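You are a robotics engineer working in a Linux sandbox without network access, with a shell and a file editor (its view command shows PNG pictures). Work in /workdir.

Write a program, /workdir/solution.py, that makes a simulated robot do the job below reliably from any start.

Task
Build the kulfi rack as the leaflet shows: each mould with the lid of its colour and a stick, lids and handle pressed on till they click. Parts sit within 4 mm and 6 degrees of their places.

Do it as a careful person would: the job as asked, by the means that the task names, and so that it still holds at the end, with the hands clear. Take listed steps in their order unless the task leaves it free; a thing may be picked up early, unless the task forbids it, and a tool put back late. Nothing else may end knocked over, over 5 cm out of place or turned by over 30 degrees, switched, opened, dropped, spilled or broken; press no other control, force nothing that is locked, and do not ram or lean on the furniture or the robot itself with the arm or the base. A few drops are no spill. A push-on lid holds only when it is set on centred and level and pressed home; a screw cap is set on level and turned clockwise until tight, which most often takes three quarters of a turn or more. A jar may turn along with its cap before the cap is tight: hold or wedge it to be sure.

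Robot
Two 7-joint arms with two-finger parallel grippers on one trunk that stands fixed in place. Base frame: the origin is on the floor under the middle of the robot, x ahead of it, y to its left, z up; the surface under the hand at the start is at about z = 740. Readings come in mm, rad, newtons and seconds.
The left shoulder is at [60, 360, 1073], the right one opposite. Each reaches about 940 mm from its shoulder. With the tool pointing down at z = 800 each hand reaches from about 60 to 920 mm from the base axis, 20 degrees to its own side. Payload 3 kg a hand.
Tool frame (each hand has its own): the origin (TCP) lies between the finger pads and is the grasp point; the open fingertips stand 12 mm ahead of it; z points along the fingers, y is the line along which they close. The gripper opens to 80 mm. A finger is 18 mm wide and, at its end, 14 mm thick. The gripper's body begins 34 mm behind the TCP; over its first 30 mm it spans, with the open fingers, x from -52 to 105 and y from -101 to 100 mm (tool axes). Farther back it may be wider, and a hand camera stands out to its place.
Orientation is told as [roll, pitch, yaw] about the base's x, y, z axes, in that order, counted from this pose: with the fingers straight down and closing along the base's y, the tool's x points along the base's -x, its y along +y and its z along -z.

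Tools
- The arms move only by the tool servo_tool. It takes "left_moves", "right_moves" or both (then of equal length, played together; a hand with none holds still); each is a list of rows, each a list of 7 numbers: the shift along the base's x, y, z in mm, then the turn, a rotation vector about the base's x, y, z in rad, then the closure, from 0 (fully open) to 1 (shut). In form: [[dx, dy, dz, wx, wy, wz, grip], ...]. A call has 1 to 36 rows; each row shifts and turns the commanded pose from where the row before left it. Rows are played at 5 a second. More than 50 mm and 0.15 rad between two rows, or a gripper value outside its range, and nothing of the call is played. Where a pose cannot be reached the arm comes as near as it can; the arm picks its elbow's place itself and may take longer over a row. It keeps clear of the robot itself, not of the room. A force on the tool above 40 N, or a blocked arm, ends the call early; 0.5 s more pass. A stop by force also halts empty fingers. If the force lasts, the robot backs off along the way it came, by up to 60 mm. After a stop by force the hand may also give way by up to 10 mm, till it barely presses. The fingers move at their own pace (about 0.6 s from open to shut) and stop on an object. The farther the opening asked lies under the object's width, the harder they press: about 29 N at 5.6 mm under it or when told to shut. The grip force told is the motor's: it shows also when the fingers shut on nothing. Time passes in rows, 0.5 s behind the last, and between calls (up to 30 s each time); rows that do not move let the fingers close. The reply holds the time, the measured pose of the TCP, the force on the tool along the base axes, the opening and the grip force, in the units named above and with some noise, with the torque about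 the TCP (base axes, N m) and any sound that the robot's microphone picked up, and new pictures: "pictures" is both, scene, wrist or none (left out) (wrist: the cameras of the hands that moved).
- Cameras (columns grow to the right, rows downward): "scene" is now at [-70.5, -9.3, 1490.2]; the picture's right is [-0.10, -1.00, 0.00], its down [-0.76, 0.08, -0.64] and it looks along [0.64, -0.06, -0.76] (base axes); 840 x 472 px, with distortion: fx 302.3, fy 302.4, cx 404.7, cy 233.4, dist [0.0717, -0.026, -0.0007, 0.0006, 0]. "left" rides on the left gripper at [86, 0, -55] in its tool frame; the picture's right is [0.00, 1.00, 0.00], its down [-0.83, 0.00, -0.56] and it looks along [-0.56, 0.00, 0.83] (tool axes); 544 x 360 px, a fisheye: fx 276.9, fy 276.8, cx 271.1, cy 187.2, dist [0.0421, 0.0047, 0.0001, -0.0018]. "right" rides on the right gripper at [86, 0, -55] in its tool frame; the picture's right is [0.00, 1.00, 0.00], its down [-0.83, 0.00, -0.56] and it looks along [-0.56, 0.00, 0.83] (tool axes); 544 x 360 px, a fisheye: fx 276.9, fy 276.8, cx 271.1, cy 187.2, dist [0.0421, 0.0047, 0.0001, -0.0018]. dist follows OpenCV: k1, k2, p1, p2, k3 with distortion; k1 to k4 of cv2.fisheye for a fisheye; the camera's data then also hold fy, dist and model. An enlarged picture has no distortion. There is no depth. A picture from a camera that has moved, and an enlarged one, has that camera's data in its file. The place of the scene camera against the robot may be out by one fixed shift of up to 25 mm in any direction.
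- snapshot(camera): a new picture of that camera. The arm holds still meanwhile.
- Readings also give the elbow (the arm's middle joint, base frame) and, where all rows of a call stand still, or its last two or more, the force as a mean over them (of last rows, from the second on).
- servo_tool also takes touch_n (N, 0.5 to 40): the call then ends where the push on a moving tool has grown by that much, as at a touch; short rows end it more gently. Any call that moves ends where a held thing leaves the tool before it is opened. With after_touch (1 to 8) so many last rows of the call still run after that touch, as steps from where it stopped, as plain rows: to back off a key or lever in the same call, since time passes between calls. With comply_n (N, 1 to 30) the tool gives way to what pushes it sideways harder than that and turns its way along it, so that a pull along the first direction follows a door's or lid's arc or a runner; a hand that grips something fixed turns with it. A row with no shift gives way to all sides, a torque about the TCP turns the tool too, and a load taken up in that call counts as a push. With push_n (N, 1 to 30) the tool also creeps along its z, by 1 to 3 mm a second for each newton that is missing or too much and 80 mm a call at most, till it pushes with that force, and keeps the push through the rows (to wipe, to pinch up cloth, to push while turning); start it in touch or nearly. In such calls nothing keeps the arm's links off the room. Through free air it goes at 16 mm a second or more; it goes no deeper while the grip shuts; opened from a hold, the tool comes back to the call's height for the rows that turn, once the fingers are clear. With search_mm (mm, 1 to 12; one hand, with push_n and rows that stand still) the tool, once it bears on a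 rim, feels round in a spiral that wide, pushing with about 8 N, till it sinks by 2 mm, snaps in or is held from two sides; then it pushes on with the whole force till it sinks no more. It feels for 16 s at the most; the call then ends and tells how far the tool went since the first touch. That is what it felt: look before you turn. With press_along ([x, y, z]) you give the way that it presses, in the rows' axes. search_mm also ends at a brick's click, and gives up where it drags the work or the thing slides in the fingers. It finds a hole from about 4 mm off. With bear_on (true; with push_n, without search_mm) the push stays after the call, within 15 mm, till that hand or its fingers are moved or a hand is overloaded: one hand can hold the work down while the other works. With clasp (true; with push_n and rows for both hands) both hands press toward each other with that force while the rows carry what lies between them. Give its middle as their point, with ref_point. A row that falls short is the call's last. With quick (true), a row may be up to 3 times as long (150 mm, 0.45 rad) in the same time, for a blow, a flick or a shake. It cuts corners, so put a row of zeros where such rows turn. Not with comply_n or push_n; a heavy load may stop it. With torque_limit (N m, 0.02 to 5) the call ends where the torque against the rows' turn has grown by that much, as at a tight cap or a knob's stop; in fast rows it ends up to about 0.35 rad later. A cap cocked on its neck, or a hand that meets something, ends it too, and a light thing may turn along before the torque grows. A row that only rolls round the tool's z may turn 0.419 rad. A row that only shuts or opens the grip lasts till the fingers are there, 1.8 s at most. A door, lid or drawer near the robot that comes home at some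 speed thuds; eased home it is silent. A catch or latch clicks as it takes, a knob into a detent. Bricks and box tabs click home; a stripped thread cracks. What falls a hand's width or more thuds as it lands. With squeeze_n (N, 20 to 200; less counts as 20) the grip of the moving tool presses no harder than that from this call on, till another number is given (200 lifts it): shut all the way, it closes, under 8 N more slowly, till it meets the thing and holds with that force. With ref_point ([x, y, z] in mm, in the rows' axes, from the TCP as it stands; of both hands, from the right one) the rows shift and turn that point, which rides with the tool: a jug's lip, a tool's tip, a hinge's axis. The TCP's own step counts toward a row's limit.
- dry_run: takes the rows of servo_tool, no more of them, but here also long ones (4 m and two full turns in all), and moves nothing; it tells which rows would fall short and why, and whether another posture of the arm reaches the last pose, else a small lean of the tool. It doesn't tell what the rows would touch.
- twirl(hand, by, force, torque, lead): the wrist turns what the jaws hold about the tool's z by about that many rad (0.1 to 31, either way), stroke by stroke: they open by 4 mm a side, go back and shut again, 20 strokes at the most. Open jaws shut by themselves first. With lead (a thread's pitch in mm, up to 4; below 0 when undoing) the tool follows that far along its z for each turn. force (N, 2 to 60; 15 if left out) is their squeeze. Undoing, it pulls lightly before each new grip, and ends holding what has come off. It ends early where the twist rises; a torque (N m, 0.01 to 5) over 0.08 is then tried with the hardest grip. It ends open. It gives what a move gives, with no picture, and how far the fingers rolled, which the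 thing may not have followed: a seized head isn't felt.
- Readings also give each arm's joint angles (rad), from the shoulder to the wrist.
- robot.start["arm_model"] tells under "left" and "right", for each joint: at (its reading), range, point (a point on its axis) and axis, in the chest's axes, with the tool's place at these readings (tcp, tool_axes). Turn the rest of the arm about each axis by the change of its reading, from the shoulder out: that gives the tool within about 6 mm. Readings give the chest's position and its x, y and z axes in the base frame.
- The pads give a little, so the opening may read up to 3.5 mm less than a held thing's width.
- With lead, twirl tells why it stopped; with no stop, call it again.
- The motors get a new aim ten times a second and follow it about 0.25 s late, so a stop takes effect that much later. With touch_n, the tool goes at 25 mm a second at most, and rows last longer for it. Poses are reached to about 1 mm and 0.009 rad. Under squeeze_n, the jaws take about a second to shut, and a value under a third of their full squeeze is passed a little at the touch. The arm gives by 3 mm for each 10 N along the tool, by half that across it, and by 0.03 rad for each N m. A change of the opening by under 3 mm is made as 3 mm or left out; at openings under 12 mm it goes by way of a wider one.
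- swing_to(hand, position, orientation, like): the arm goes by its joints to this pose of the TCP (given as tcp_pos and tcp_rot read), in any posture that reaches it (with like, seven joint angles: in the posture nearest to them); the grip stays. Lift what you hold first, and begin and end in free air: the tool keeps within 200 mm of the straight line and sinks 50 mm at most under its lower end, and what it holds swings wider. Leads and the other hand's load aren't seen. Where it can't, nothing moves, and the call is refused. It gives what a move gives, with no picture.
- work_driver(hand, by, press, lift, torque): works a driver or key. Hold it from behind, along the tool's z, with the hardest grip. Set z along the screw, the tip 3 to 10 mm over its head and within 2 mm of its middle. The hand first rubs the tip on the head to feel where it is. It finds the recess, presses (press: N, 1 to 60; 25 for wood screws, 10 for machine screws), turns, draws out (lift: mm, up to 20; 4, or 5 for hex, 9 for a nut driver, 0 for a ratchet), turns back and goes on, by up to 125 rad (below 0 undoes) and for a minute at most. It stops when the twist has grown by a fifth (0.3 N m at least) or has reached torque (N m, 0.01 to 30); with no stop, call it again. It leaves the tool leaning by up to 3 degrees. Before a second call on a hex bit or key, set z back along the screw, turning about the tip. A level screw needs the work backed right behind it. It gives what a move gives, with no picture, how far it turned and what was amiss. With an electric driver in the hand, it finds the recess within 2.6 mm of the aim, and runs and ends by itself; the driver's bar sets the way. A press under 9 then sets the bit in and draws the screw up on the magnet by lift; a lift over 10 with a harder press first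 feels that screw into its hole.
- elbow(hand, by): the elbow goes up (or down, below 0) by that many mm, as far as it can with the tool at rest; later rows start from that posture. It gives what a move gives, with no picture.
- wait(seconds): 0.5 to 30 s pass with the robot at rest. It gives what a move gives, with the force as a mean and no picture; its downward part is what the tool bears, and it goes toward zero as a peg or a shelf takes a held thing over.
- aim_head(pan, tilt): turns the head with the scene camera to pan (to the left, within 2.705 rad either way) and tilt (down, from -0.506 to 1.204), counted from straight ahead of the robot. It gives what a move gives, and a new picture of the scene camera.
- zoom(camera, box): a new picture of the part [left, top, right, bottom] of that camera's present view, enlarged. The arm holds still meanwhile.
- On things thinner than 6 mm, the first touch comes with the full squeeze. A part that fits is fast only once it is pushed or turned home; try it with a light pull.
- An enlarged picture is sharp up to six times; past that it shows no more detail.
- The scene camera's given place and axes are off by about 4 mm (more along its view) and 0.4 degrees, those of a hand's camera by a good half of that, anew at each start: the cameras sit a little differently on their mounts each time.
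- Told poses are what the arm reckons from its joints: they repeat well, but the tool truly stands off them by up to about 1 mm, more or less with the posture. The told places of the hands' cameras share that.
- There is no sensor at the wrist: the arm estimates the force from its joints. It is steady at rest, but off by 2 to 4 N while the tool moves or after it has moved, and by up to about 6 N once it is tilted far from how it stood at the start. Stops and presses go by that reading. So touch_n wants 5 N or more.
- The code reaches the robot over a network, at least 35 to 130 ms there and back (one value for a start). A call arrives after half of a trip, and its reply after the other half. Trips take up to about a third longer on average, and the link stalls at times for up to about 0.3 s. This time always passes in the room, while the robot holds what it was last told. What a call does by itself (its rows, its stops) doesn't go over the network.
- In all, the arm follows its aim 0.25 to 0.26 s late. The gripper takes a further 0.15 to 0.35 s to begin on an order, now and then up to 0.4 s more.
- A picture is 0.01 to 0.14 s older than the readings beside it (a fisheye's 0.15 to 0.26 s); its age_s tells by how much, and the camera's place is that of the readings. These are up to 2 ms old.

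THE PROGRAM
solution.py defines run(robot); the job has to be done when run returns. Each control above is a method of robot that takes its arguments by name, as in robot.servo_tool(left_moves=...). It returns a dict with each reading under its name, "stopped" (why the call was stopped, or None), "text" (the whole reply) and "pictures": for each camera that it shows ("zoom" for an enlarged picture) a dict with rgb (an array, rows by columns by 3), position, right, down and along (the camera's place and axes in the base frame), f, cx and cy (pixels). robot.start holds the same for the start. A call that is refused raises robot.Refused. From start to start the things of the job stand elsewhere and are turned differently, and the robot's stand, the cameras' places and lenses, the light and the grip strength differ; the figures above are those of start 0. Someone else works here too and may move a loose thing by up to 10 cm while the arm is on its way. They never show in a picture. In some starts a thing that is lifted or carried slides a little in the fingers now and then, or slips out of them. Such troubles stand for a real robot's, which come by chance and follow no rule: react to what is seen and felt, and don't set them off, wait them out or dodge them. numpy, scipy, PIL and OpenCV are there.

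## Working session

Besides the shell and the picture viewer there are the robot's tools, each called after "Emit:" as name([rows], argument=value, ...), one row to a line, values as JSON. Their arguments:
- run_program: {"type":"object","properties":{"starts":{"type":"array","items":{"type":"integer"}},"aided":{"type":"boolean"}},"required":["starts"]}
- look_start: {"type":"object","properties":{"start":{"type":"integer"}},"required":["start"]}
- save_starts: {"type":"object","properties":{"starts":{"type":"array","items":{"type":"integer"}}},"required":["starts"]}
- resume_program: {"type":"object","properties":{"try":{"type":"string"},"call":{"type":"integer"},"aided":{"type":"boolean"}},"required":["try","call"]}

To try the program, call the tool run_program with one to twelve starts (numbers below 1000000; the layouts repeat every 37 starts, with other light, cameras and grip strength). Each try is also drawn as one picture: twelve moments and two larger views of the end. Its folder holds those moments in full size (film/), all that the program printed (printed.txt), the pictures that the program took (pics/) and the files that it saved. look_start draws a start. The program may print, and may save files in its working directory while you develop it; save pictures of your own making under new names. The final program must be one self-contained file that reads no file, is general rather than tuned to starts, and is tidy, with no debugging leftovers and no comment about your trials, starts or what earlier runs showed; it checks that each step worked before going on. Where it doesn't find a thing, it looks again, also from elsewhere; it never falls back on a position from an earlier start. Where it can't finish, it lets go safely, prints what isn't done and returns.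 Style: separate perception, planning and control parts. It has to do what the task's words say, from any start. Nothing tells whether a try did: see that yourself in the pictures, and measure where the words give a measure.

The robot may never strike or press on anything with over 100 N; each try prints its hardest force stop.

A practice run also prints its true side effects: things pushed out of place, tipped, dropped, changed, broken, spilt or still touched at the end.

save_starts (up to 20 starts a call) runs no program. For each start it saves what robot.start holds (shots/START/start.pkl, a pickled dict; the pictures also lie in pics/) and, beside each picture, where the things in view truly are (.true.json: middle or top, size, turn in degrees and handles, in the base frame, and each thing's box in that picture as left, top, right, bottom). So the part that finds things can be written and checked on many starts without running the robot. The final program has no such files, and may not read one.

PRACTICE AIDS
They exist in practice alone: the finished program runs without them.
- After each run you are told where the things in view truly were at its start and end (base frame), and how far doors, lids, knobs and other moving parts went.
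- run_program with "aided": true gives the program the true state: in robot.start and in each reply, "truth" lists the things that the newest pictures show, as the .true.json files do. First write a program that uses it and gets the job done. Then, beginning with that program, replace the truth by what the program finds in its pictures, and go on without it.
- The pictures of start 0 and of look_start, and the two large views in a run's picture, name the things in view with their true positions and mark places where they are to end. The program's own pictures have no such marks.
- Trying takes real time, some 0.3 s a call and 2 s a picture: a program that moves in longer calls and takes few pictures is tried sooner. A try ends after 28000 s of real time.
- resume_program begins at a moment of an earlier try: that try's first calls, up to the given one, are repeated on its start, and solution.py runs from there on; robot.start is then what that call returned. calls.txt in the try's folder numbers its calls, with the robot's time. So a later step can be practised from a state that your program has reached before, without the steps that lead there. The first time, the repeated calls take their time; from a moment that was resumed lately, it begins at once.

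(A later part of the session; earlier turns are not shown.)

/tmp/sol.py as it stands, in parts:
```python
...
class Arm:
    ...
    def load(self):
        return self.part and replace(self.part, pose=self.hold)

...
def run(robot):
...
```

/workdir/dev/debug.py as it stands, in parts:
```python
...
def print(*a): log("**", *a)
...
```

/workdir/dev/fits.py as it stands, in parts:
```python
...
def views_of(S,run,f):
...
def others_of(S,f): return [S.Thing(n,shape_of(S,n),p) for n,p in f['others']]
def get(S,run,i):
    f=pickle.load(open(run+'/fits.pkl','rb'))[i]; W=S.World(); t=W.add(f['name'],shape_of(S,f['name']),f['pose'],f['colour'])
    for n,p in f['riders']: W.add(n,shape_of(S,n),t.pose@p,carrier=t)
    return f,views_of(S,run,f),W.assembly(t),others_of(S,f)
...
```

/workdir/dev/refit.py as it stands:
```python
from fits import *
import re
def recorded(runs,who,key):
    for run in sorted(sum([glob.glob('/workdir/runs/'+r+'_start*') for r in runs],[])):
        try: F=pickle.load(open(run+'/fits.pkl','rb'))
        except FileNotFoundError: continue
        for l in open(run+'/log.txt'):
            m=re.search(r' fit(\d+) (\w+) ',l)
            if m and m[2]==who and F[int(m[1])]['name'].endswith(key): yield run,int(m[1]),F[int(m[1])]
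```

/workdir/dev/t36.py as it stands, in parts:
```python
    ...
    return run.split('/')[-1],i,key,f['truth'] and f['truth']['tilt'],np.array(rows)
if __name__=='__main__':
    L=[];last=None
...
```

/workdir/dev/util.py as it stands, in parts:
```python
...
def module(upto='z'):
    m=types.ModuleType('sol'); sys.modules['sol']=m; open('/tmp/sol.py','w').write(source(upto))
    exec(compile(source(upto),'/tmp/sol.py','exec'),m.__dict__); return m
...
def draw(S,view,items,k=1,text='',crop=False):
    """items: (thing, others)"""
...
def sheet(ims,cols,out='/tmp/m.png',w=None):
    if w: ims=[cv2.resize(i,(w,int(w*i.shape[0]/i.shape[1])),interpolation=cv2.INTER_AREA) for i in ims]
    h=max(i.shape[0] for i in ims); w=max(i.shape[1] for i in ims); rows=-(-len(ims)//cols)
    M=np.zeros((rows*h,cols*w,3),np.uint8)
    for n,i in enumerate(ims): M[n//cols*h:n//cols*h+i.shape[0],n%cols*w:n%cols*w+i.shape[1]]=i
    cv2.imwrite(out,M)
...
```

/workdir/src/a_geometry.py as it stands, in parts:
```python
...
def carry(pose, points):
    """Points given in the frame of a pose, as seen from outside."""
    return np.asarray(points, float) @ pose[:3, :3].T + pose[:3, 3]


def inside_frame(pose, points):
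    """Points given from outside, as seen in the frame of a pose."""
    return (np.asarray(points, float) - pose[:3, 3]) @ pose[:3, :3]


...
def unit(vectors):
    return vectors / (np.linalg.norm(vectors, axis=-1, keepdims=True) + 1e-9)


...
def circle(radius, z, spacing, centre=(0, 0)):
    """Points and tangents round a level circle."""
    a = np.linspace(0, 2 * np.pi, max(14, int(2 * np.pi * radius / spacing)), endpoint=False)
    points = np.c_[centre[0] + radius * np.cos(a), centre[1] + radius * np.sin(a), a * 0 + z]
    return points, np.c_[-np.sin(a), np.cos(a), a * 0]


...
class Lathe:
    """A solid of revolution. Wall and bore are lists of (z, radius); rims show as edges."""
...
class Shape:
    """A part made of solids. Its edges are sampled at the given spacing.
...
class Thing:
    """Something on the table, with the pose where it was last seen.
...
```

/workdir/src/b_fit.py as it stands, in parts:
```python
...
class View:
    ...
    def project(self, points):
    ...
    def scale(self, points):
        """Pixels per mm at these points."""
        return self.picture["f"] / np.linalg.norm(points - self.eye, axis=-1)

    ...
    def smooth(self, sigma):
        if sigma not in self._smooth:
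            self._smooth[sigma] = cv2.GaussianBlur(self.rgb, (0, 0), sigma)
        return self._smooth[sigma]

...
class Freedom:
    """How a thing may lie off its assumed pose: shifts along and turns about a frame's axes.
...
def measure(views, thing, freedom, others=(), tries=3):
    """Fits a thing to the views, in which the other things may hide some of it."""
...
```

```bash
cd /workdir/dev && cat > t38.py <<'E'
from refit import *
S=module(); ims=[]
for a in sys.argv[1:]:
    if 'start' in a: run='/workdir/runs/'+a; continue
    f,vs,t,o=get(S,run,int(a)); v=vs[0]
    ims.append(draw(S,v,[(t,o)],2,'%s %s q%.2f'%(run.split('start')[1],a,f['q']),crop=False)); ims[-1]=cv2.resize(ims[-1],(490,490),interpolation=cv2.INTER_AREA)
    tip=S.carry(t.pose,[(0,0,0),(0,0,125)]); tip=tip[tip[:,2].argmin()]
    k=5; im=draw(S,v,[(t,o)],k); c=(v.project(tip)+.5)*k-.5
    ims.append(cv2.getRectSubPix(im,(490,490),tuple(map(float,c))))
sheet(ims[::2]+ims[1::2],len(ims)//2)
E
python3 t38.py 032_start111 150 156 032_start106 159; grep -E "fit(15[89]|16[01]) " ../runs/032_start106/log.txt
```

```text
  644  fit158 sight stick q0.92 d [0.9 1.  0. ] lean 0.7 dyaw 0.0 ERR [-0.   0.1  0.8] tilt 0
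  659  fit159 measure_hold stick q0.83 d [-0.5 -0.7  0.6] lean 0.8 dyaw 0.0 ERR [-0.1  0.   0.9] tilt 1
  659  fit160 measure_hold stick q0.86 d [-1.  -1.   1.9] lean 2.2 dyaw -0.0 ERR [-0.7 -0.3  2.2] tilt 1
  659  fit161 sight green lid q0.83 d [-0.4  0.1  0.1] lean 0.0 dyaw 0.0 ERR [0.7 1.3 0.1] tilt 0
```

View /tmp/m.png

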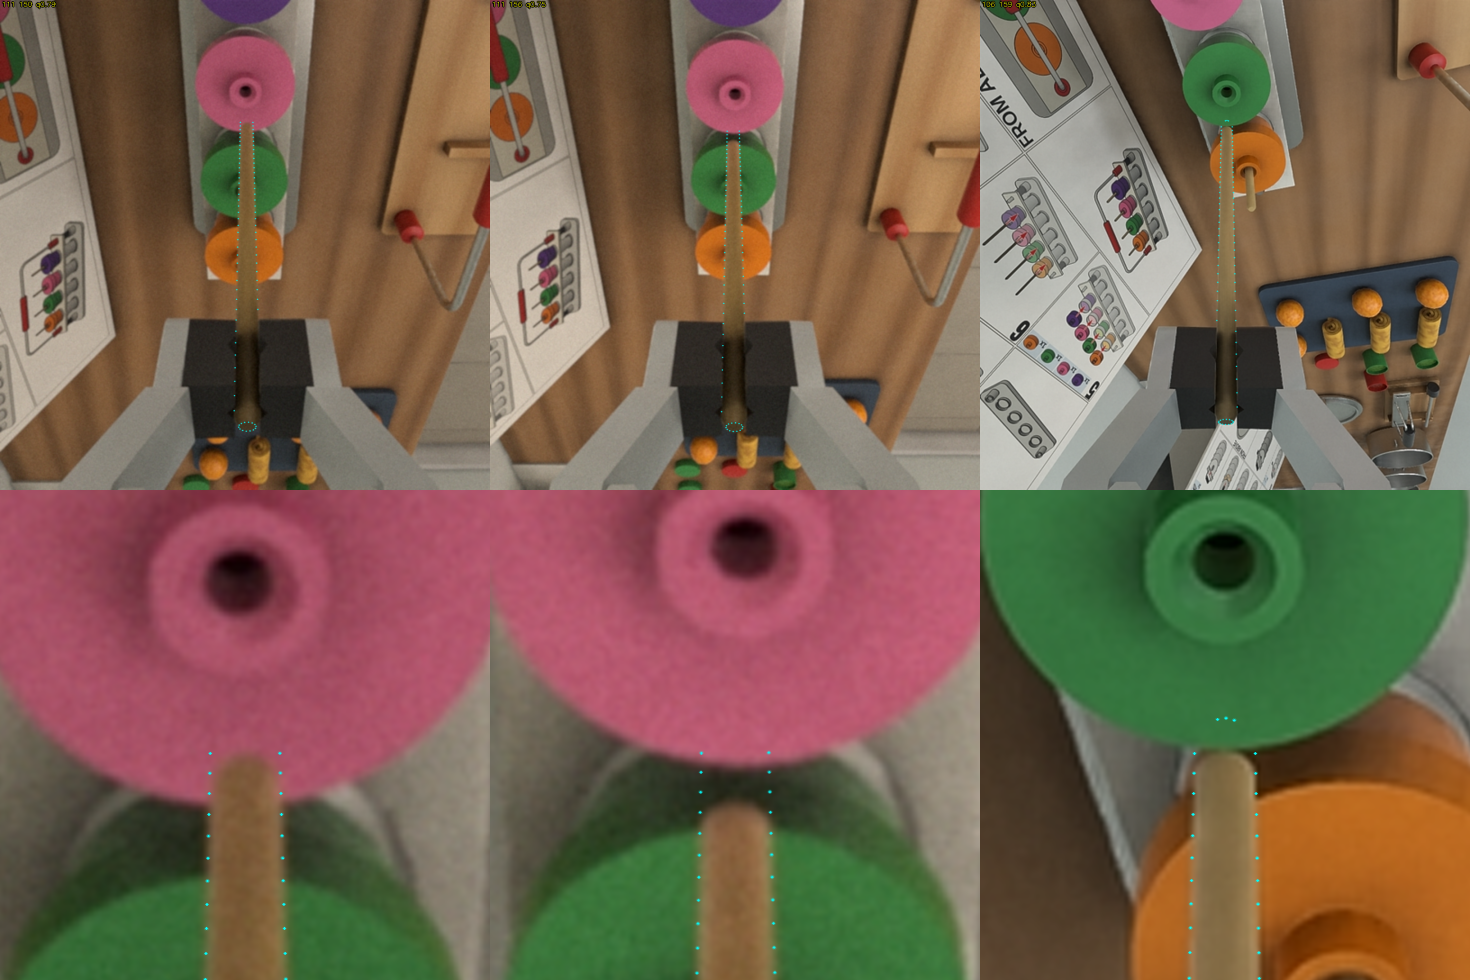

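```bash
cd /workdir/runs && c() { sed 's/  */ /g' | cut -c1-${1:-170}; }; echo == 111; awk '$1>=718 && $1<=800' 032_start111/log.txt | grep -vE "fit[0-9]+ (find|<listcomp>|guess)" | c; awk '$1>=852 && $1<=1000' 032_start111/log.txt | grep -E "\*\*|STEP|confirm|sight|hold" | c; python3 - <<'E'
import pickle
F=pickle.load(open('032_start111/fits.pkl','rb')); print(F[150]['truth'])
E
```

```text
== 111
 718 #362 r 6 [ 625.4 -119.6 993.5] [ 0.1 -1.4 45.4] F [-0.1 -1. -1.9] gap 4.8
 722 #364 r 19 [ 534.6 -379.9 990. ] [ 0.2 -1.6 46. ] F [-0.4 1.7 -0.5] gap 4.8
 722 fit159 measure_hold stick q0.79 d [1. 1.2 0.3] lean 1.4 dyaw -0.0 ERR [-2.9 -2.1 0.1] tilt 5
 722 fit160 measure_hold stick q0.79 d [ 0.8 2.4 -4.4] lean 3.6 dyaw -0.0 ERR [-1.4 -0.4 -5.2] tilt 5
 725 #366 r 8 [ 534.9 -380.2 904.8] [ 0.1 -0.4 46. ] F [0.7 0.1 1.6] gap 4.8
 726 #367 r 7 {'touch_n': 9} [ 535. -380.3 898.4] [ 0.2 -0.4 46. ] F [0.5 1.2 1.3] gap 4.8 stopped in row 3 (right hand): TOUCH
 727 #368 r 2 [ 535. -380.5 904.7] [ 0.1 -0.4 46. ] F [-0.5 1.6 -1.8] gap 4.8
 729 #369 r 7 [ 533.7 -379.7 990.6] [ 0.5 0.4 45.9] F [ 0.5 -0.6 -1.1] gap 4.8
 734 #370 r 36 {'touch_n': 8} [ 534.3 -379.4 898.4] [ 0.5 0.4 45.9] F [ 0.9 -0.3 1.3] gap 4.8 stopped in row 21 (right hand): TOUCH
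 736 #371 r 3 [ 534.3 -379.4 898.4] [ 0.5 0.4 45.9] F [ 0.8 -0.3 1.2] gap 21.8 heard: thud
 739 #372 r 10 [ 534.2 -379.8 1130. ] [ 0.5 0.4 45.9] F [ 0.1 -0.6 -1. ] gap 21.8 heard: thud
 739 ** locate stick [ 533.3 -378.7 844.5]
 741 #373 wait
 745 #375 r 9 [ 494.9 -393. 974.6] [ 0.1 0.1 20.2] F [1. 0.1 1.1] gap 80.0
 749 #378 r 8 [ 494.6 -409. 974.6] [ 0. -0.1 39.9] F [ 0.5 1. -0.9] gap 80.0
 749 fit168 inspect stick q0.55 d [-10.2 -10.8 -0.1] lean 5.0 dyaw -0.0 ERR [ 8.8 8.3 34.3] tilt 0
 753 #381 r 16 [ 476.7 -379.9 974.4] [ -0.2 0. -19.9] F [ 0.6 -0.9 -0.6] gap 80.0
 753 fit169 confirm stick q0.32 d [-1. -1. -0.] lean 6.0 dyaw -0.0 ERR [ 7.8 7.3 34.3] tilt 0
 753 fit170 confirm stick q0.56 d [-9.1 -7.6 20.8] lean 0.2 dyaw 0.4 ERR [-0.3 0.7 55.1] tilt 0
 753 fit171 confirm stick q0.57 d [-9. -7.7 2.9] lean 0.2 dyaw 0.0 ERR [-0.2 0.6 37.2] tilt 0
 753 ** located stick True [ 505.8 -401.4 847.2] lean 0
 753 fit172 sight holder q0.47 d [-2.2 1. -0.1] lean 0.1 dyaw -0.8
 753 STEP pink stick r-7:0 [ 505.8 -401.4 847.2]
 760 #385 r 13 [ 505.9 -401.2 946.6] [ 0. -6.7 23.3] F [ 1.6 0.5 -0.5] gap 49.9
 760 fit173 sight stick q0.58 d [-1.7 -0.5 -0. ] lean 0.3 dyaw 0.0 ERR [-1.9 0.1 37.2] tilt 0
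 762 #387 r 3 [ 503.5 -402.3 931. ] [-0.3 -7.1 23.3] F [0.1 1.3 0.4] gap 21.8
 763 #388 r 6 {'touch_n': 10} [ 504. -402. 902.] [-0.3 -7.1 23.3] F [ 0.4 -0.3 1.4] gap 21.8
 764 #389 r 2 [ 504. -402.1 902.1] [ 0.1 -7.4 23.3] F [0.6 0.3 2.3] gap 21.8
 766 #390 r 3 [ 504. -402.1 902.1] [ 0.1 -7.4 23.3] F [0.6 0.2 2.3] gap 0.0
 768 #391 r 3 [ 504. -402. 902.1] [ 0.1 -7.4 23.3] F [0.4 0.3 2.2] gap 22.1
 768 ** pink stick: the fingers closed to 0 mm, not on the stick
 769 #392 r 5 [ 503.5 -402.3 930.5] [ 0.1 -7.4 23.3] F [-0.6 0.6 -0.3] gap 22.1
 769 ** locate stick [ 504.1 -401.9 847.2]
 772 #393 wait
 775 #395 r 7 [ 473.7 -427.7 975.1] [-0.1 0. 40.2] F [-0.6 0.6 -2.1] gap 80.0
 778 #398 r 4 [ 468.8 -431.5 974.9] [-0.1 0. 40.2] F [ 0.4 0.4 -1.6] gap 80.0
 778 fit181 inspect stick q0.73 d [-1.1 -1.2 -0. ] lean 3.8 dyaw 0.0 ERR [-7.4 -5. 37.1] tilt 0
 782 #401 r 16 [ 505.8 -445.7 975.2] [ 0.2 0.1 100. ] F [-3. 2.4 -1.1] gap 80.0
 782 fit182 confirm stick q0.54 d [ 2.2 1.8 -0.1] lean 0.2 dyaw 0.0 ERR [-5.3 -3.1 37. ] tilt 0
 782 fit183 confirm stick q0.44 d [ 4. 3.3 -7.4] lean 17.2 dyaw 0.5 ERR [-3.4 -1.6 29.7] tilt 0
 782 fit184 confirm stick q0.35 d [ 3.8 -12.2 -0. ] lean 27.7 dyaw -3.6 ERR [ -3.6 -17.2 37. ] tilt 0
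 782 ** located stick True [ 500.7 -405.1 847. ] lean 0
 782 STEP pink stick r+7:0 [ 500.7 -405.1 847. ]
 789 #404 r 15 [ 500.8 -405.1 946.5] [-0.2 6.7 45.5] F [ 0.4 -0.9 -1. ] gap 49.9
 789 fit185 sight stick q0.62 d [ 3.7 2.6 -0. ] lean 1.0 dyaw -0.0 ERR [-1.6 -0.6 37. ] tilt 0
 790 #406 r 3 [ 505.1 -401.8 930.2] [ 0. 7.8 46. ] F [-1.3 0.7 1.1] gap 21.8
 792 #407 r 6 {'touch_n': 10} [ 505.1 -401.5 901.6] [ 0. 7.8 46. ] F [-0.2 0. 1.3] gap 21.8
 793 #408 r 2 [ 505.1 -401.5 901.8] [ 0. 7.8 46. ] F [-0.2 0. 1.5] gap 21.8
 794 #409 r 3 [ 505.1 -401.5 901.7] [ 0. 7.8 45.5] F [-0.4 -0.1 1.7] gap 0.0
 796 #410 r 3 [ 505.1 -401.5 901.7] [ 0. 7.8 45.5] F [-0.3 -0.1 1.6] gap 22.1
 796 ** pink stick: the fingers closed to 0 mm, not on the stick
 798 #411 r 5 [ 505.2 -401.6 931. ] [ 0. 7.8 45.5] F [-0.7 0.4 -1.9] gap 22.1
 798 ** locate stick [ 504.4 -402.6 847. ]
 800 #412 wait
 852 ** pink stick: the fingers closed to 0 mm, not on the stick
 853 ** locate stick [ 505.2 -401.5 840.8]
 867 fit218 confirm stick q0.51 d [0.6 0.5 0. ] lean 1.5 dyaw 0.0 ERR [-4.2 -2.7 30.8] tilt 0
 867 fit219 confirm stick q0.66 d [ 4.6 3.7 -12.5] lean 0.1 dyaw 0.1 ERR [-0.2 0.5 18.3] tilt 0
 867 fit220 confirm stick q0.60 d [ 4.6 3.7 -2. ] lean 0.1 dyaw 0.0 ERR [-0.2 0.5 28.7] tilt 0
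 867 ** located stick True [ 505.8 -401.5 828.3] lean 0
 867 fit221 sight holder q0.48 d [-0.1 -0.1 -0.1] lean 0.1 dyaw 0.3
 867 STEP pink stick r-21:4 [ 505.8 -401.5 828.3]
 873 fit222 sight stick q0.69 d [-1. 0.6 -0. ] lean 0.2 dyaw -0.0 ERR [-1.2 1.1 18.3] tilt 0
 881 ** pink stick: the stick slipped out of the fingers
 882 ** locate stick [ 505.1 -400.7 876.8]
 897 fit231 confirm stick q0.53 d [ 1.6 1.5 -0. ] lean 2.6 dyaw 0.0 ERR [-4.8 -1.9 17.1] tilt 2
 897 fit232 confirm stick q0.79 d [ 5.6 4.5 -18.1] lean 1.9 dyaw -0.1 ERR [-0.8 1.1 -1. ] tilt 2
 897 fit233 confirm stick q0.50 d [ 6.2 5.9 -1.1] lean 12.3 dyaw -0.1 ERR [-0.3 2.5 16. ] tilt 2
 923 fit243 confirm stick q0.52 d [ 2.5 5.3 -0. ] lean 2.0 dyaw 0.0 ERR [-3.5 -3.9 17.1] tilt 2
 923 fit244 confirm stick q0.62 d [ 2.7 5. -10.8] lean 2.0 dyaw 0.1 ERR [-3.3 -4.1 6.4] tilt 2
 923 fit245 confirm stick q0.45 d [ 7.9 11.1 0.2] lean 6.5 dyaw 0.2 ERR [ 1.9 1.9 17.4] tilt 2
 942 fit255 confirm stick q0.51 d [ 1.2 1.4 -0. ] lean 2.1 dyaw 0.0 ERR [-5.1 -2.6 17. ] tilt 2
 942 fit256 confirm stick q0.64 d [ 8.3 8.3 -17.8] lean 3.9 dyaw 0.0 ERR [ 2. 4.4 -0.7] tilt 2
 942 fit257 confirm stick q0.40 d [-1.6 -1.8 0. ] lean 35.4 dyaw -2.2 ERR [-7.9 -5.8 17.1] tilt 2
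 980 fit274 confirm stick q0.58 d [-1.1 -1. -0. ] lean 1.9 dyaw 0.0 ERR [-4.7 -2.3 17.2] tilt 2
 980 fit275 confirm stick q0.63 d [ 3.3 2.7 -8.5] lean 1.9 dyaw 0.1 ERR [-0.3 1.4 8.7] tilt 2
 980 fit276 confirm stick q0.47 d [ 1.6 3.4 -0.4] lean 9.2 dyaw 0.1 ERR [-1.9 2.1 16.8] tilt 2
 980 ** located stick True [ 500.3 -403.3 828.2] lean 2
 980 STEP pink stick r-21:4 [ 500.3 -403.3 828.2]
 986 fit277 sight stick q0.69 d [ 0.4 2.8 -0. ] lean 1.9 dyaw 0.0 ERR [-4.3 0.6 17.2] tilt 2
 993 ** pink stick: the fingers closed to 0 mm, not on the stick
 995 ** locate stick [ 500.7 -400.4 828.2]
{'name': 'bamboo stick', 'centre': [625.0, -120.0, 943.0], 'size': [5.0, 5.0, 125.0], 'yaw': -138.0, 'tilt': 0, 'foot_top_z': [880.0, 1005.0]}
```

```bash
cd /workdir/dev && cat > t39.py <<'E'
from refit import *
from multiprocessing import Pool
S=module()
def tip_of(pose):
    e=S.carry(pose,[(0,0,0),(0,0,125)]); n=e[:,2].argmin(); return e[n],S.unit(e[n]-e[1-n])
def ref_tip(v,pose):
    tip,d=tip_of(pose); s=np.arange(-35,30,.25); P=v.project(tip+s[:,None]*d)
    prof=cv2.remap(v.smooth(.8),P[None].astype(np.float32),None,cv2.INTER_CUBIC)[0]
    step=np.linalg.norm(np.diff(P,axis=0),axis=1); g=np.linalg.norm(np.diff(prof,axis=0),axis=1)/step
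    pk=[i for i in range(1,len(g)-1) if g[i]>=g[i-1] and g[i]>g[i+1] and g[i]>max(6,.3*g.max())]
    return P[pk[0]] if pk else P[g.argmax()]
def model_tip(v,pose):
    tip,d=tip_of(pose); a=S.unit(v.project(tip)-v.project(tip-5*d)); 
    z=0 if abs(S.inside_frame(pose,tip)[2])<1 else 125; sg=1 if z==0 else -1
    pts=np.vstack([S.circle(1.6,z,1)[0],S.circle(2.5,z+1.5*sg,1)[0]]); px=v.project(S.carry(pose,pts))
    return px[(px@a).argmax()],a,v.scale(tip)
W=[(0,1.6),(1.5,2.5),(123.5,2.5),(125,1.6)]
V={'cur':S.STICK,'r4':S.Shape([S.Lathe(W,W)],3),'r4s6':S.Shape([S.Lathe(W,W)],6),'r4s10':S.Shape([S.Lathe(W,W)],10),
   'r3s8':S.Shape([S.Lathe(W,[(1.5,2.5),(0.8,2.15),(123.5,2.5),(124.2,2.15)])],8)}
def job(a):
    run,i,f=a
    vs=views_of(S,run,f); o=others_of(S,f); row=[]; ref=ref_tip(vs[0],f['pose'])
    for sh in V.values():
        fit=S.measure(vs,S.Thing('stick',sh,f['before']),S.Freedom(*f['freedom']),o,tries=5)
        m,a,sc=model_tip(vs[0],fit.pose); e=S.carry(fit.pose,(0,0,62.5))-f['truth']['centre']
        row.append(((m-ref)@a/sc,fit.quality,np.hypot(*e[:2]),e[2]))
    k=3; im=cv2.resize(vs[0].rgb[:,:,::-1].astype(np.uint8),None,fx=k,fy=k,interpolation=cv2.INTER_CUBIC); im=cv2.getRectSubPix(im,(120,120),tuple(map(float,(ref+.5)*k-.5))); cv2.circle(im,(60,60),1,(255,255,0),-1)
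    return run[-12:],i,np.array(row),im
if __name__=='__main__':
    L=[];last=None
    for run,i,f in recorded(['026','028','029','032'],'measure_hold','stick'):
        if last==(run,i-1): continue
        last=(run,i)
        if f['truth'] and abs(f['before'][2,2])>.95: L.append((run,i,f))
    with Pool(2) as p: R=p.map(job,L,4)
    A=np.array([r[2] for r in R]); print(len(R))
    for n,k in enumerate(V): print(k,'tip err mean %.2f p50 %.2f p90 %.2f max %.2f n>1.5: %d'%(A[:,n,0].mean(),*np.percentile(abs(A[:,n,0]),(50,90,100)),(abs(A[:,n,0])>1.5).sum()),'q',np.percentile(A[:,n,1],(0,10,50)),'xy',np.percentile(A[:,n,2],(50,90,100)),'z',np.percentile(abs(A[:,n,3]),(50,90,100)))
    for r,n in zip(R,range(999)): cv2.putText(r[3],'%d'%n,(2,12),0,.4,(0,255,255),1)
    sheet([r[3] for r in R][:132],12); pickle.dump([r[:3] for r in R],open('/tmp/t39.pkl','wb'))
E
export OMP_NUM_THREADS=1 OPENBLAS_NUM_THREADS=1; time python3 t39.py
```

```text
143
cur tip err mean 1.00 p50 1.59 p90 7.73 max 20.77 n>1.5: 77 q [0.44 0.69 0.82] xy [0.99 2.4  8.38] z [ 0.54  1.6  17.76]
r4 tip err mean -0.15 p50 0.56 p90 7.05 max 20.80 n>1.5: 27 q [0.33 0.68 0.8 ] xy [0.77 1.7  8.53] z [ 0.54  1.65 17.18]
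r4s6 tip err mean 0.02 p50 0.56 p90 9.70 max 20.82 n>1.5: 27 q [0.45 0.66 0.77] xy [0.75 1.69 6.82] z [ 0.52  1.66 17.72]
r4s10 tip err mean -0.08 p50 0.56 p90 9.12 max 20.52 n>1.5: 26 q [0.47 0.66 0.75] xy [0.74 1.72 6.8 ] z [ 0.44  1.61 17.7 ]
r3s8 tip err mean 0.06 p50 0.58 p90 9.38 max 20.01 n>1.5: 26 q [0.54 0.63 0.73] xy [0.73 1.85 7.45] z [ 0.83  2.08 17.52]
real	0m54.025s
user	1m42.402s
sys	0m2.174s
```

View /tmp/m.png

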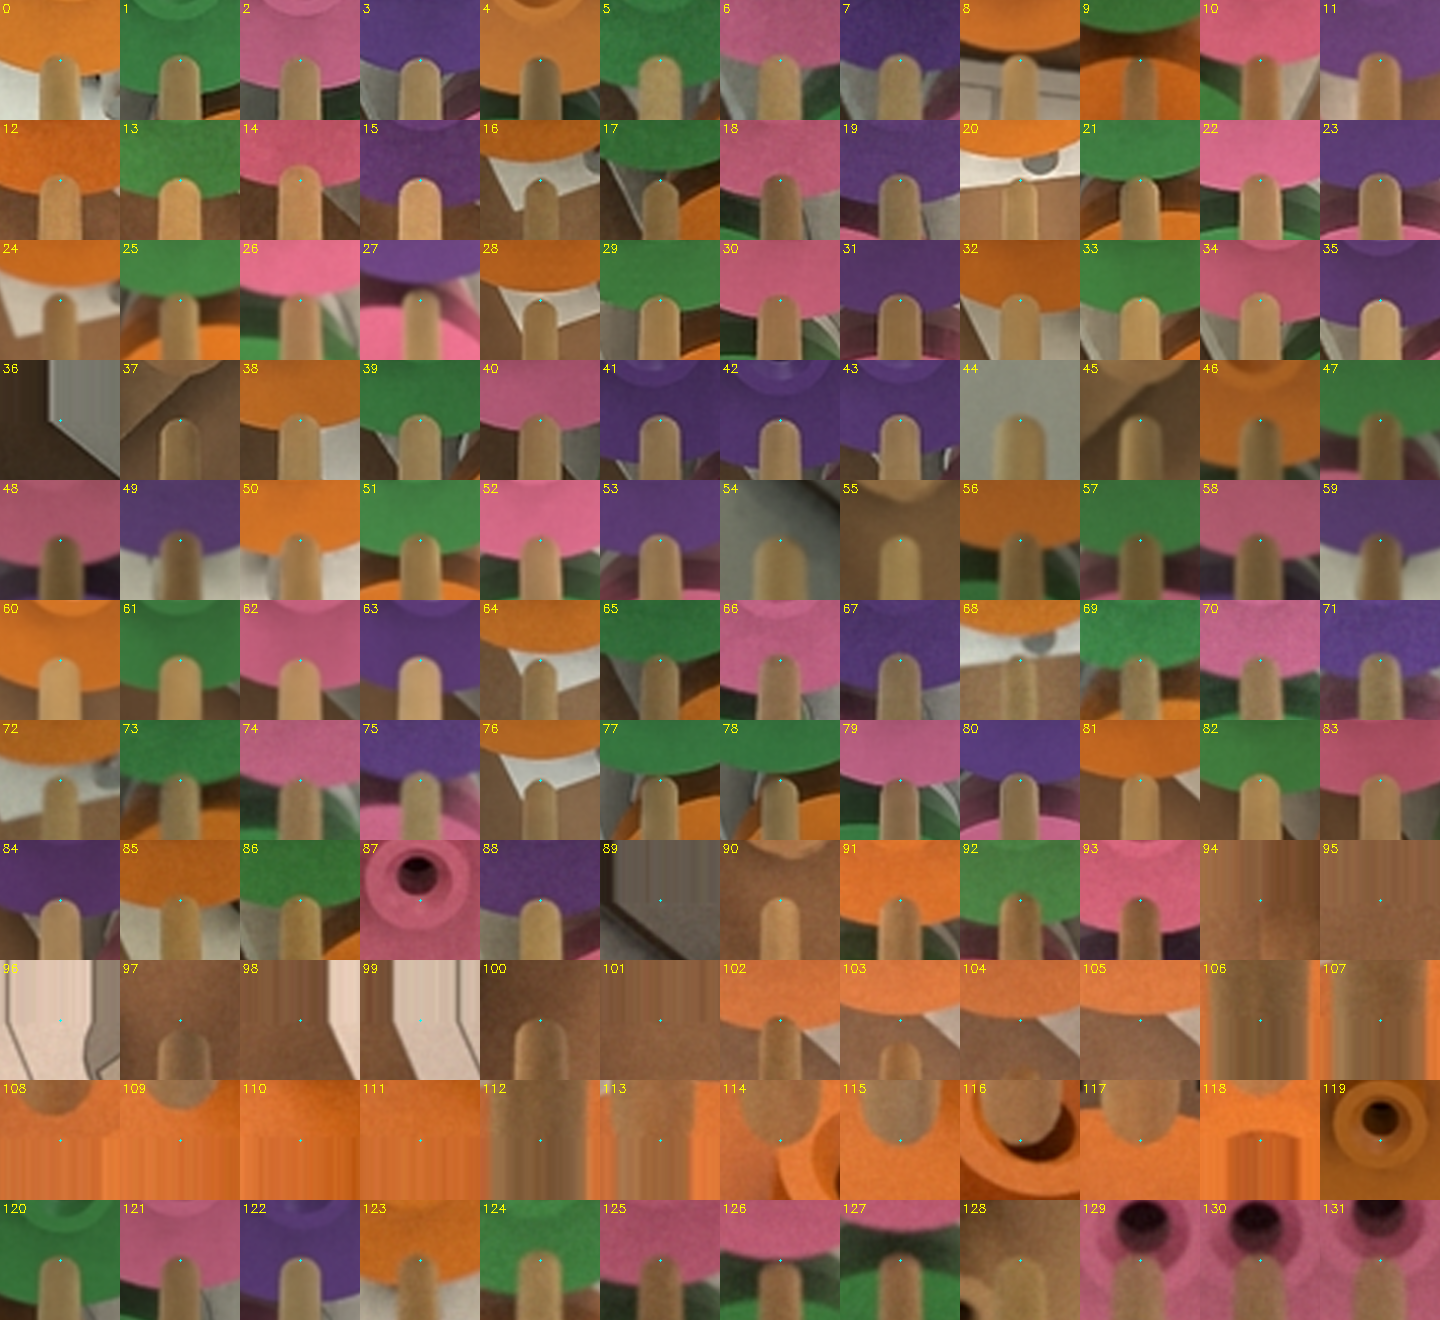

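```bash
cd /workdir/dev && python3 - <<'E'
import pickle,numpy as np
np.set_printoptions(precision=1,suppress=True,linewidth=170)
R=pickle.load(open('/tmp/t39.pkl','rb'))
for n,(run,i,a) in enumerate(R):
    if abs(a[1:,0]).max()>1.4 and not 94<=n<=119: print(n,run,i,a[:,0],'xy',a[:,2],'z',a[:,3])
E
cd ../runs;  c() { sed 's/  */ /g' | cut -c1-${1:-150}; }; awk '$1>=800 && $1<=2400' 032_start109/log.txt | grep -E "\*\* |STEP|hold|heard" | grep -vE "untwist|locate " | c | awk 'NR<75'
```

```text
9 /026_start27 161 [0.6 0.6 4.5 0.6 4.5] xy [1.7 1.7 3.8 1.7 4.1] z [0.9 0.9 0.9 0.9 1.9]
14 /026_start28 162 [3.5 1.8 1.8 1.8 1.8] xy [0.5 0.4 0.5 0.5 0.5] z [-0.6 -0.5  0.5 -0.6 -0.3]
36 /028_start13 148 [-9.3 -9.6 -9.6 -9.6 -9.7] xy [0.5 0.5 0.5 0.5 0.5] z [ 0.7  0.8  0.8  0.8 -0.6]
46 /028_start35 173 [ 0.4 -3.   0.1  0.1  0.2] xy [0.8 1.3 0.6 0.6 0.6] z [ 0.7  0.7  0.7  0.7 -0.1]
59 /029_start35 239 [ 1.1 -2.5 -2.3 -2.8  0.7] xy [0.6 1.7 1.6 1.8 0.5] z [-0.2 -0.2 -0.2 -0.2 -1.3]
87 032_start108 164 [-8.2 -9.7 -9.7 -9.7 -9.7] xy [0.9 0.8 0.8 0.8 0.8] z [0.  0.1 0.1 0.1 0.7]
89 032_start109 162 [-9.9 -9.8 -9.8 -9.7 -9.7] xy [0.8 0.7 0.8 0.8 1. ] z [ 0.9 -0.2 -0.1 -0.1  1.2]
123 032_start111 140 [-1.2  0.5  0.5  0.5 -4.8] xy [1.7 1.1 1.  1.  3.5] z [1.  2.2 2.2 2.2 2.3]
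126 032_start111 153 [5.5 5.7 0.4 0.4 0.4] xy [3.7 3.8 1.1 1.1 1.2] z [-0.2 -0.3 -0.1 -0.1 -1.3]
129 032_start111 290 [-3.8  0.5  5.3  5.3  5.3] xy [1.  3.7 5.7 5.7 5.8] z [17.8 16.5 17.7 17.7 17.5]
130 032_start111 293 [-4.2 -3.2 -4.5  5.3  0.5] xy [0.8 0.9 0.5 5.5 2.8] z [16.5 17.2 17.2 16.4 16.8]
132 032_start111 299 [-3.7 -4.3 -4.3 -4.6 -4.3] xy [1.1 0.6 0.8 0.4 0.8] z [14.7 15.2 14.7 15.4 14.7]
134 032_start112 178 [-12.5 -12.5 -12.5 -12.5 -13.9] xy [0.1 0.1 0.1 0.1 0.6] z [0.7 0.7 0.7 0.7 2.1]
 805 STEP purple stick l+0:0 [589.2 22.1 810.9]
 821 #414 l 18 [559.1 224. 985.5] [ 0. 0. -75.1] F [-0.8 -1.5 -1. ] gap 0.0 heard: thud stopped in row 12 (left hand): the held thing left the tool
 821 ** purple stick: the stick slipped out of the fingers
 1178 ** located stick False [589.7 22.1 810.9] lean 0
 1208 ** located stick True [573.9 163.1 742.5] lean 90
 1208 fit405 sight holder q0.50 d [ 0.8 0.9 -0. ] lean 0.1 dyaw -0.6
 1208 ** STEP RAKE stick [573.9 163.1 742.5] l+0:0
 1289 fit407 measure_hold stick q0.78 d [0.1 0.6 0.3] lean 0.5 dyaw -0.0 ERR [-0.6 1.4 0.2] tilt 1
 1289 fit408 measure_hold stick q0.77 d [-0.3 1.5 0.6] lean 1.2 dyaw -0.0 ERR [-1. 2.3 0.5] tilt 1
 1321 ** located stick True [580.6 174.7 742.3] lean 90
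 1326 fit414 sight holder q0.47 d [-0.6 -0.3 -0.1] lean 0.1 dyaw 0.2
 1342 fit415 measure_hold stick q0.83 d [-0.4 0.4 -0.5] lean 0.3 dyaw 0.0 ERR [-1.4 1.3 -0.4] tilt 1
 1342 fit416 measure_hold stick q0.85 d [-1.1 1.9 0.7] lean 0.3 dyaw 0.0 ERR [-2. 2.2 0.5] tilt 1
 1375 ** located stick True [585.5 191.6 742.4] lean 90
 1398 fit423 measure_hold stick q0.86 d [ 0.3 -0.1 0.5] lean 0.2 dyaw -0.0 ERR [-0.9 0.8 -0.3] tilt 1
 1398 fit424 measure_hold stick q0.88 d [-0.7 1.1 1.7] lean 2.0 dyaw -0.0 ERR [-1.3 1.1 1.1] tilt 1
 1430 ** located stick True [586.4 194.8 742.3] lean 90
 1437 fit432 measure_hold stick q0.74 d [ 0.7 -2.2 -0.3] lean 2.2 dyaw -0.0 ERR [ 0.6 -0.8 0.5] tilt 1
 1437 fit433 measure_hold stick q0.83 d [ 5.1 -11.3 -0.6] lean 9.9 dyaw -0.4 ERR [ 5. -10.8 -0.1] tilt 1
 1470 ** located stick True [586.5 154.4 742.3] lean 90
 1482 fit439 measure_hold stick q0.88 d [-1.5 1.2 0.2] lean 1.5 dyaw 0.0 ERR [-0.4 0.5 0.2] tilt 1
 1482 fit440 measure_hold stick q0.89 d [-2. 1.8 1.5] lean 1.5 dyaw -0.0 ERR [-2.2 1.9 1.6] tilt 1
 1513 ** located stick True [585.7 160.7 740.2] lean 88
 1536 fit446 measure_hold stick q0.84 d [-0.6 0.9 0.1] lean 1.1 dyaw -0.0 ERR [-1.2 1.3 0.5] tilt 0
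 1536 fit447 measure_hold stick q0.73 d [-2.2 2.3 -3.8] lean 1.2 dyaw -0.0 ERR [-2.6 2.4 -3.5] tilt 0
 1567 ** located stick True [583.7 167.4 740.3] lean 88
 1579 fit453 measure_hold stick q0.70 d [-0.1 -0.6 0.2] lean 0.6 dyaw -0.0 ERR [-0.5 1.2 -0. ] tilt 1
 1579 fit454 measure_hold stick q0.84 d [ 1.5 -3.5 0.3] lean 4.5 dyaw -0.1 ERR [ 1.2 -3.2 -0.1] tilt 1
 1611 ** located stick True [576.7 196.2 742.4] lean 90
 1618 fit461 measure_hold stick q0.76 d [0. 0.6 0.1] lean 0.6 dyaw -0.0 ERR [-0.5 1.6 0.9] tilt 1
 1618 fit462 measure_hold stick q0.82 d [ 2.3 -5.1 -0.6] lean 4.0 dyaw -0.1 ERR [ 2. -5. -0.2] tilt 1
 1651 ** located stick True [573.2 151.4 742. ] lean 90
 1656 fit468 measure_hold stick q0.81 d [ 0.3 0.6 -0. ] lean 0.6 dyaw -0.0 ERR [1.2 1.8 0.5] tilt 1
 1656 fit469 measure_hold stick q0.76 d [1.7 2.2 1.6] lean 2.5 dyaw -0.0 ERR [1.5 2.3 1.7] tilt 1
 1676 ** orange stick: the stick does not go in
 1680 fit471 measure_hold stick q0.78 d [-0.4 -0.5 0.2] lean 0.8 dyaw -0.0 ERR [ 2. 2.9 -0.2] tilt 4
 1680 fit472 measure_hold stick q0.82 d [1. 1. 1.3] lean 2.2 dyaw -0.0 ERR [1.9 2.7 0.5] tilt 4
 1702 ** orange stick: the stick does not go in
 1706 fit474 measure_hold stick q0.73 d [-0.7 -1.1 0.4] lean 0.8 dyaw -0.0 ERR [ 1.7 4. -0.1] tilt 5
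 1706 fit475 measure_hold stick q0.78 d [-0.5 -1.3 1. ] lean 2.2 dyaw -0.0 ERR [ 0.9 2.6 -0.1] tilt 5
 1727 ** orange stick: the stick does not go in
 1727 ** purple stick: the stick is not in
 1730 fit477 measure_hold stick q0.66 d [-0.9 -1.8 0.1] lean 1.9 dyaw -0.0 ERR [ 2.3 4.7 -0.6] tilt 8
 1730 fit478 measure_hold stick q0.83 d [-2.8 -5.6 1. ] lean 5.4 dyaw -0.1 ERR [ 0.2 0.8 -0.8] tilt 8
 1760 ** located stick True [450.7 410.1 742.4] lean 90
 1760 STEP orange stick l-91:39 ASIDE [373.9 573.1 742.5] [573.2 151.4 742. ]
 1811 fit488 measure_hold stick q0.96 d [-0.3 0.3 0.9] lean 89.2 dyaw -1.3 ERR [ 0.3 -0.1 0.2] tilt 90
 1811 fit489 measure_hold stick q0.96 d [-0.5 0.1 1.5] lean 89.9 dyaw -51.5 ERR [ 0.1 -0.3 0.8] tilt 90
 1823 STEP orange stick l+91:17 [417.1 618.2 742.5]
 1844 fit492 measure_hold stick q0.86 d [-0.3 0.1 -0. ] lean 180.0 dyaw -0.0 ERR [0.3 0.3 0.3] tilt 0
 1844 fit493 measure_hold stick q0.86 d [-1.4 -3.1 0.8] lean 176.4 dyaw -0.1 ERR [-0.8 -2.9 1.1] tilt 0
 1864 ** orange stick: the stick does not go in
 1868 fit494 measure_hold stick q0.88 d [-0.2 -1. 0.2] lean 179.0 dyaw 0.0 ERR [ 0. 2. -0.3] tilt 2
 1868 fit495 measure_hold stick q0.87 d [-1.8 -4.5 2. ] lean 174.3 dyaw -0.0 ERR [-1.2 -1.6 1.5] tilt 2
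 1888 ** orange stick: the stick does not go in
 1892 fit496 measure_hold stick q0.57 d [-0.3 -0.4 0.1] lean 179.1 dyaw -0.0 ERR [ 1.3 5.1 -0.9] tilt 6
 1892 fit497 measure_hold stick q0.89 d [-2. -4.9 4.5] lean 172.7 dyaw -0.1 ERR [0. 1.5 3.3] tilt 6
 1911 ** orange stick: the stick does not go in
 1911 ** orange stick: the stick is not in
 1920 fit498 measure_hold stick q0.86 d [-0.7 -0.4 -1.9] lean 91.0 dyaw 40.4 ERR [-1.5 -0.7 1.4] tilt 89
 1920 fit499 measure_hold stick q0.85 d [-3.5 -3.2 -8. ] lean 91.3 dyaw 168.4 ERR [-1.6 -0.9 1.1] tilt 89
 1932 STEP orange stick l+84:21 [416.7 618. 742.5]
 1970 fit502 measure_hold stick q0.90 d [ 0.5 0.6 -0.3] lean 0.2 dyaw -0.0 ERR [ 0. 1. -0.1] tilt 180
 1970 fit503 measure_hold stick q0.78 d [0.3 0.2 2.2] lean 1.0 dyaw 0.1 ERR [-0.2 0.6 2.4] tilt 180
 1987 ** orange stick: the stick does not go in
 1991 fit504 measure_hold stick q0.90 d [-0.9 -1.4 0.5] lean 1.2 dyaw -0.0 ERR [ 0.4 1.3 -0.6] tilt 178
 1991 fit505 measure_hold stick q0.84 d [-0.1 -0.3 -3.5] lean 3.3 dyaw 0.1 ERR [ 0.7 1.9 -4.3] tilt 178
 2007 ** orange stick: the stick does not go in
 2011 fit506 measure_hold stick q0.44 d [-0.3 0.7 -0.5] lean 0.5 dyaw -0.0 ERR [ 3.5 7.6 -3.6] tilt 170
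 2011 fit507 measure_hold stick q0.76 d [-3.9 -6.9 -1.6] lean 11.9 dyaw -0.0 ERR [ 0.3 0.9 -5. ] tilt 170
 2033 ** orange stick: the stick does not go in
 2033 ** orange stick: the stick is not in
 2050 fit508 measure_hold stick q0.84 d [-0.1 0.2 -0.5] lean 89.7 dyaw -36.9 ERR [-3.5 -3.3 1.4] tilt 89
 2050 fit509 measure_hold stick q0.93 d [ 2.8 3.1 -9.1] lean 91.3 dyaw -11.1 ERR [1.5 2. 0.2] tilt 89
```

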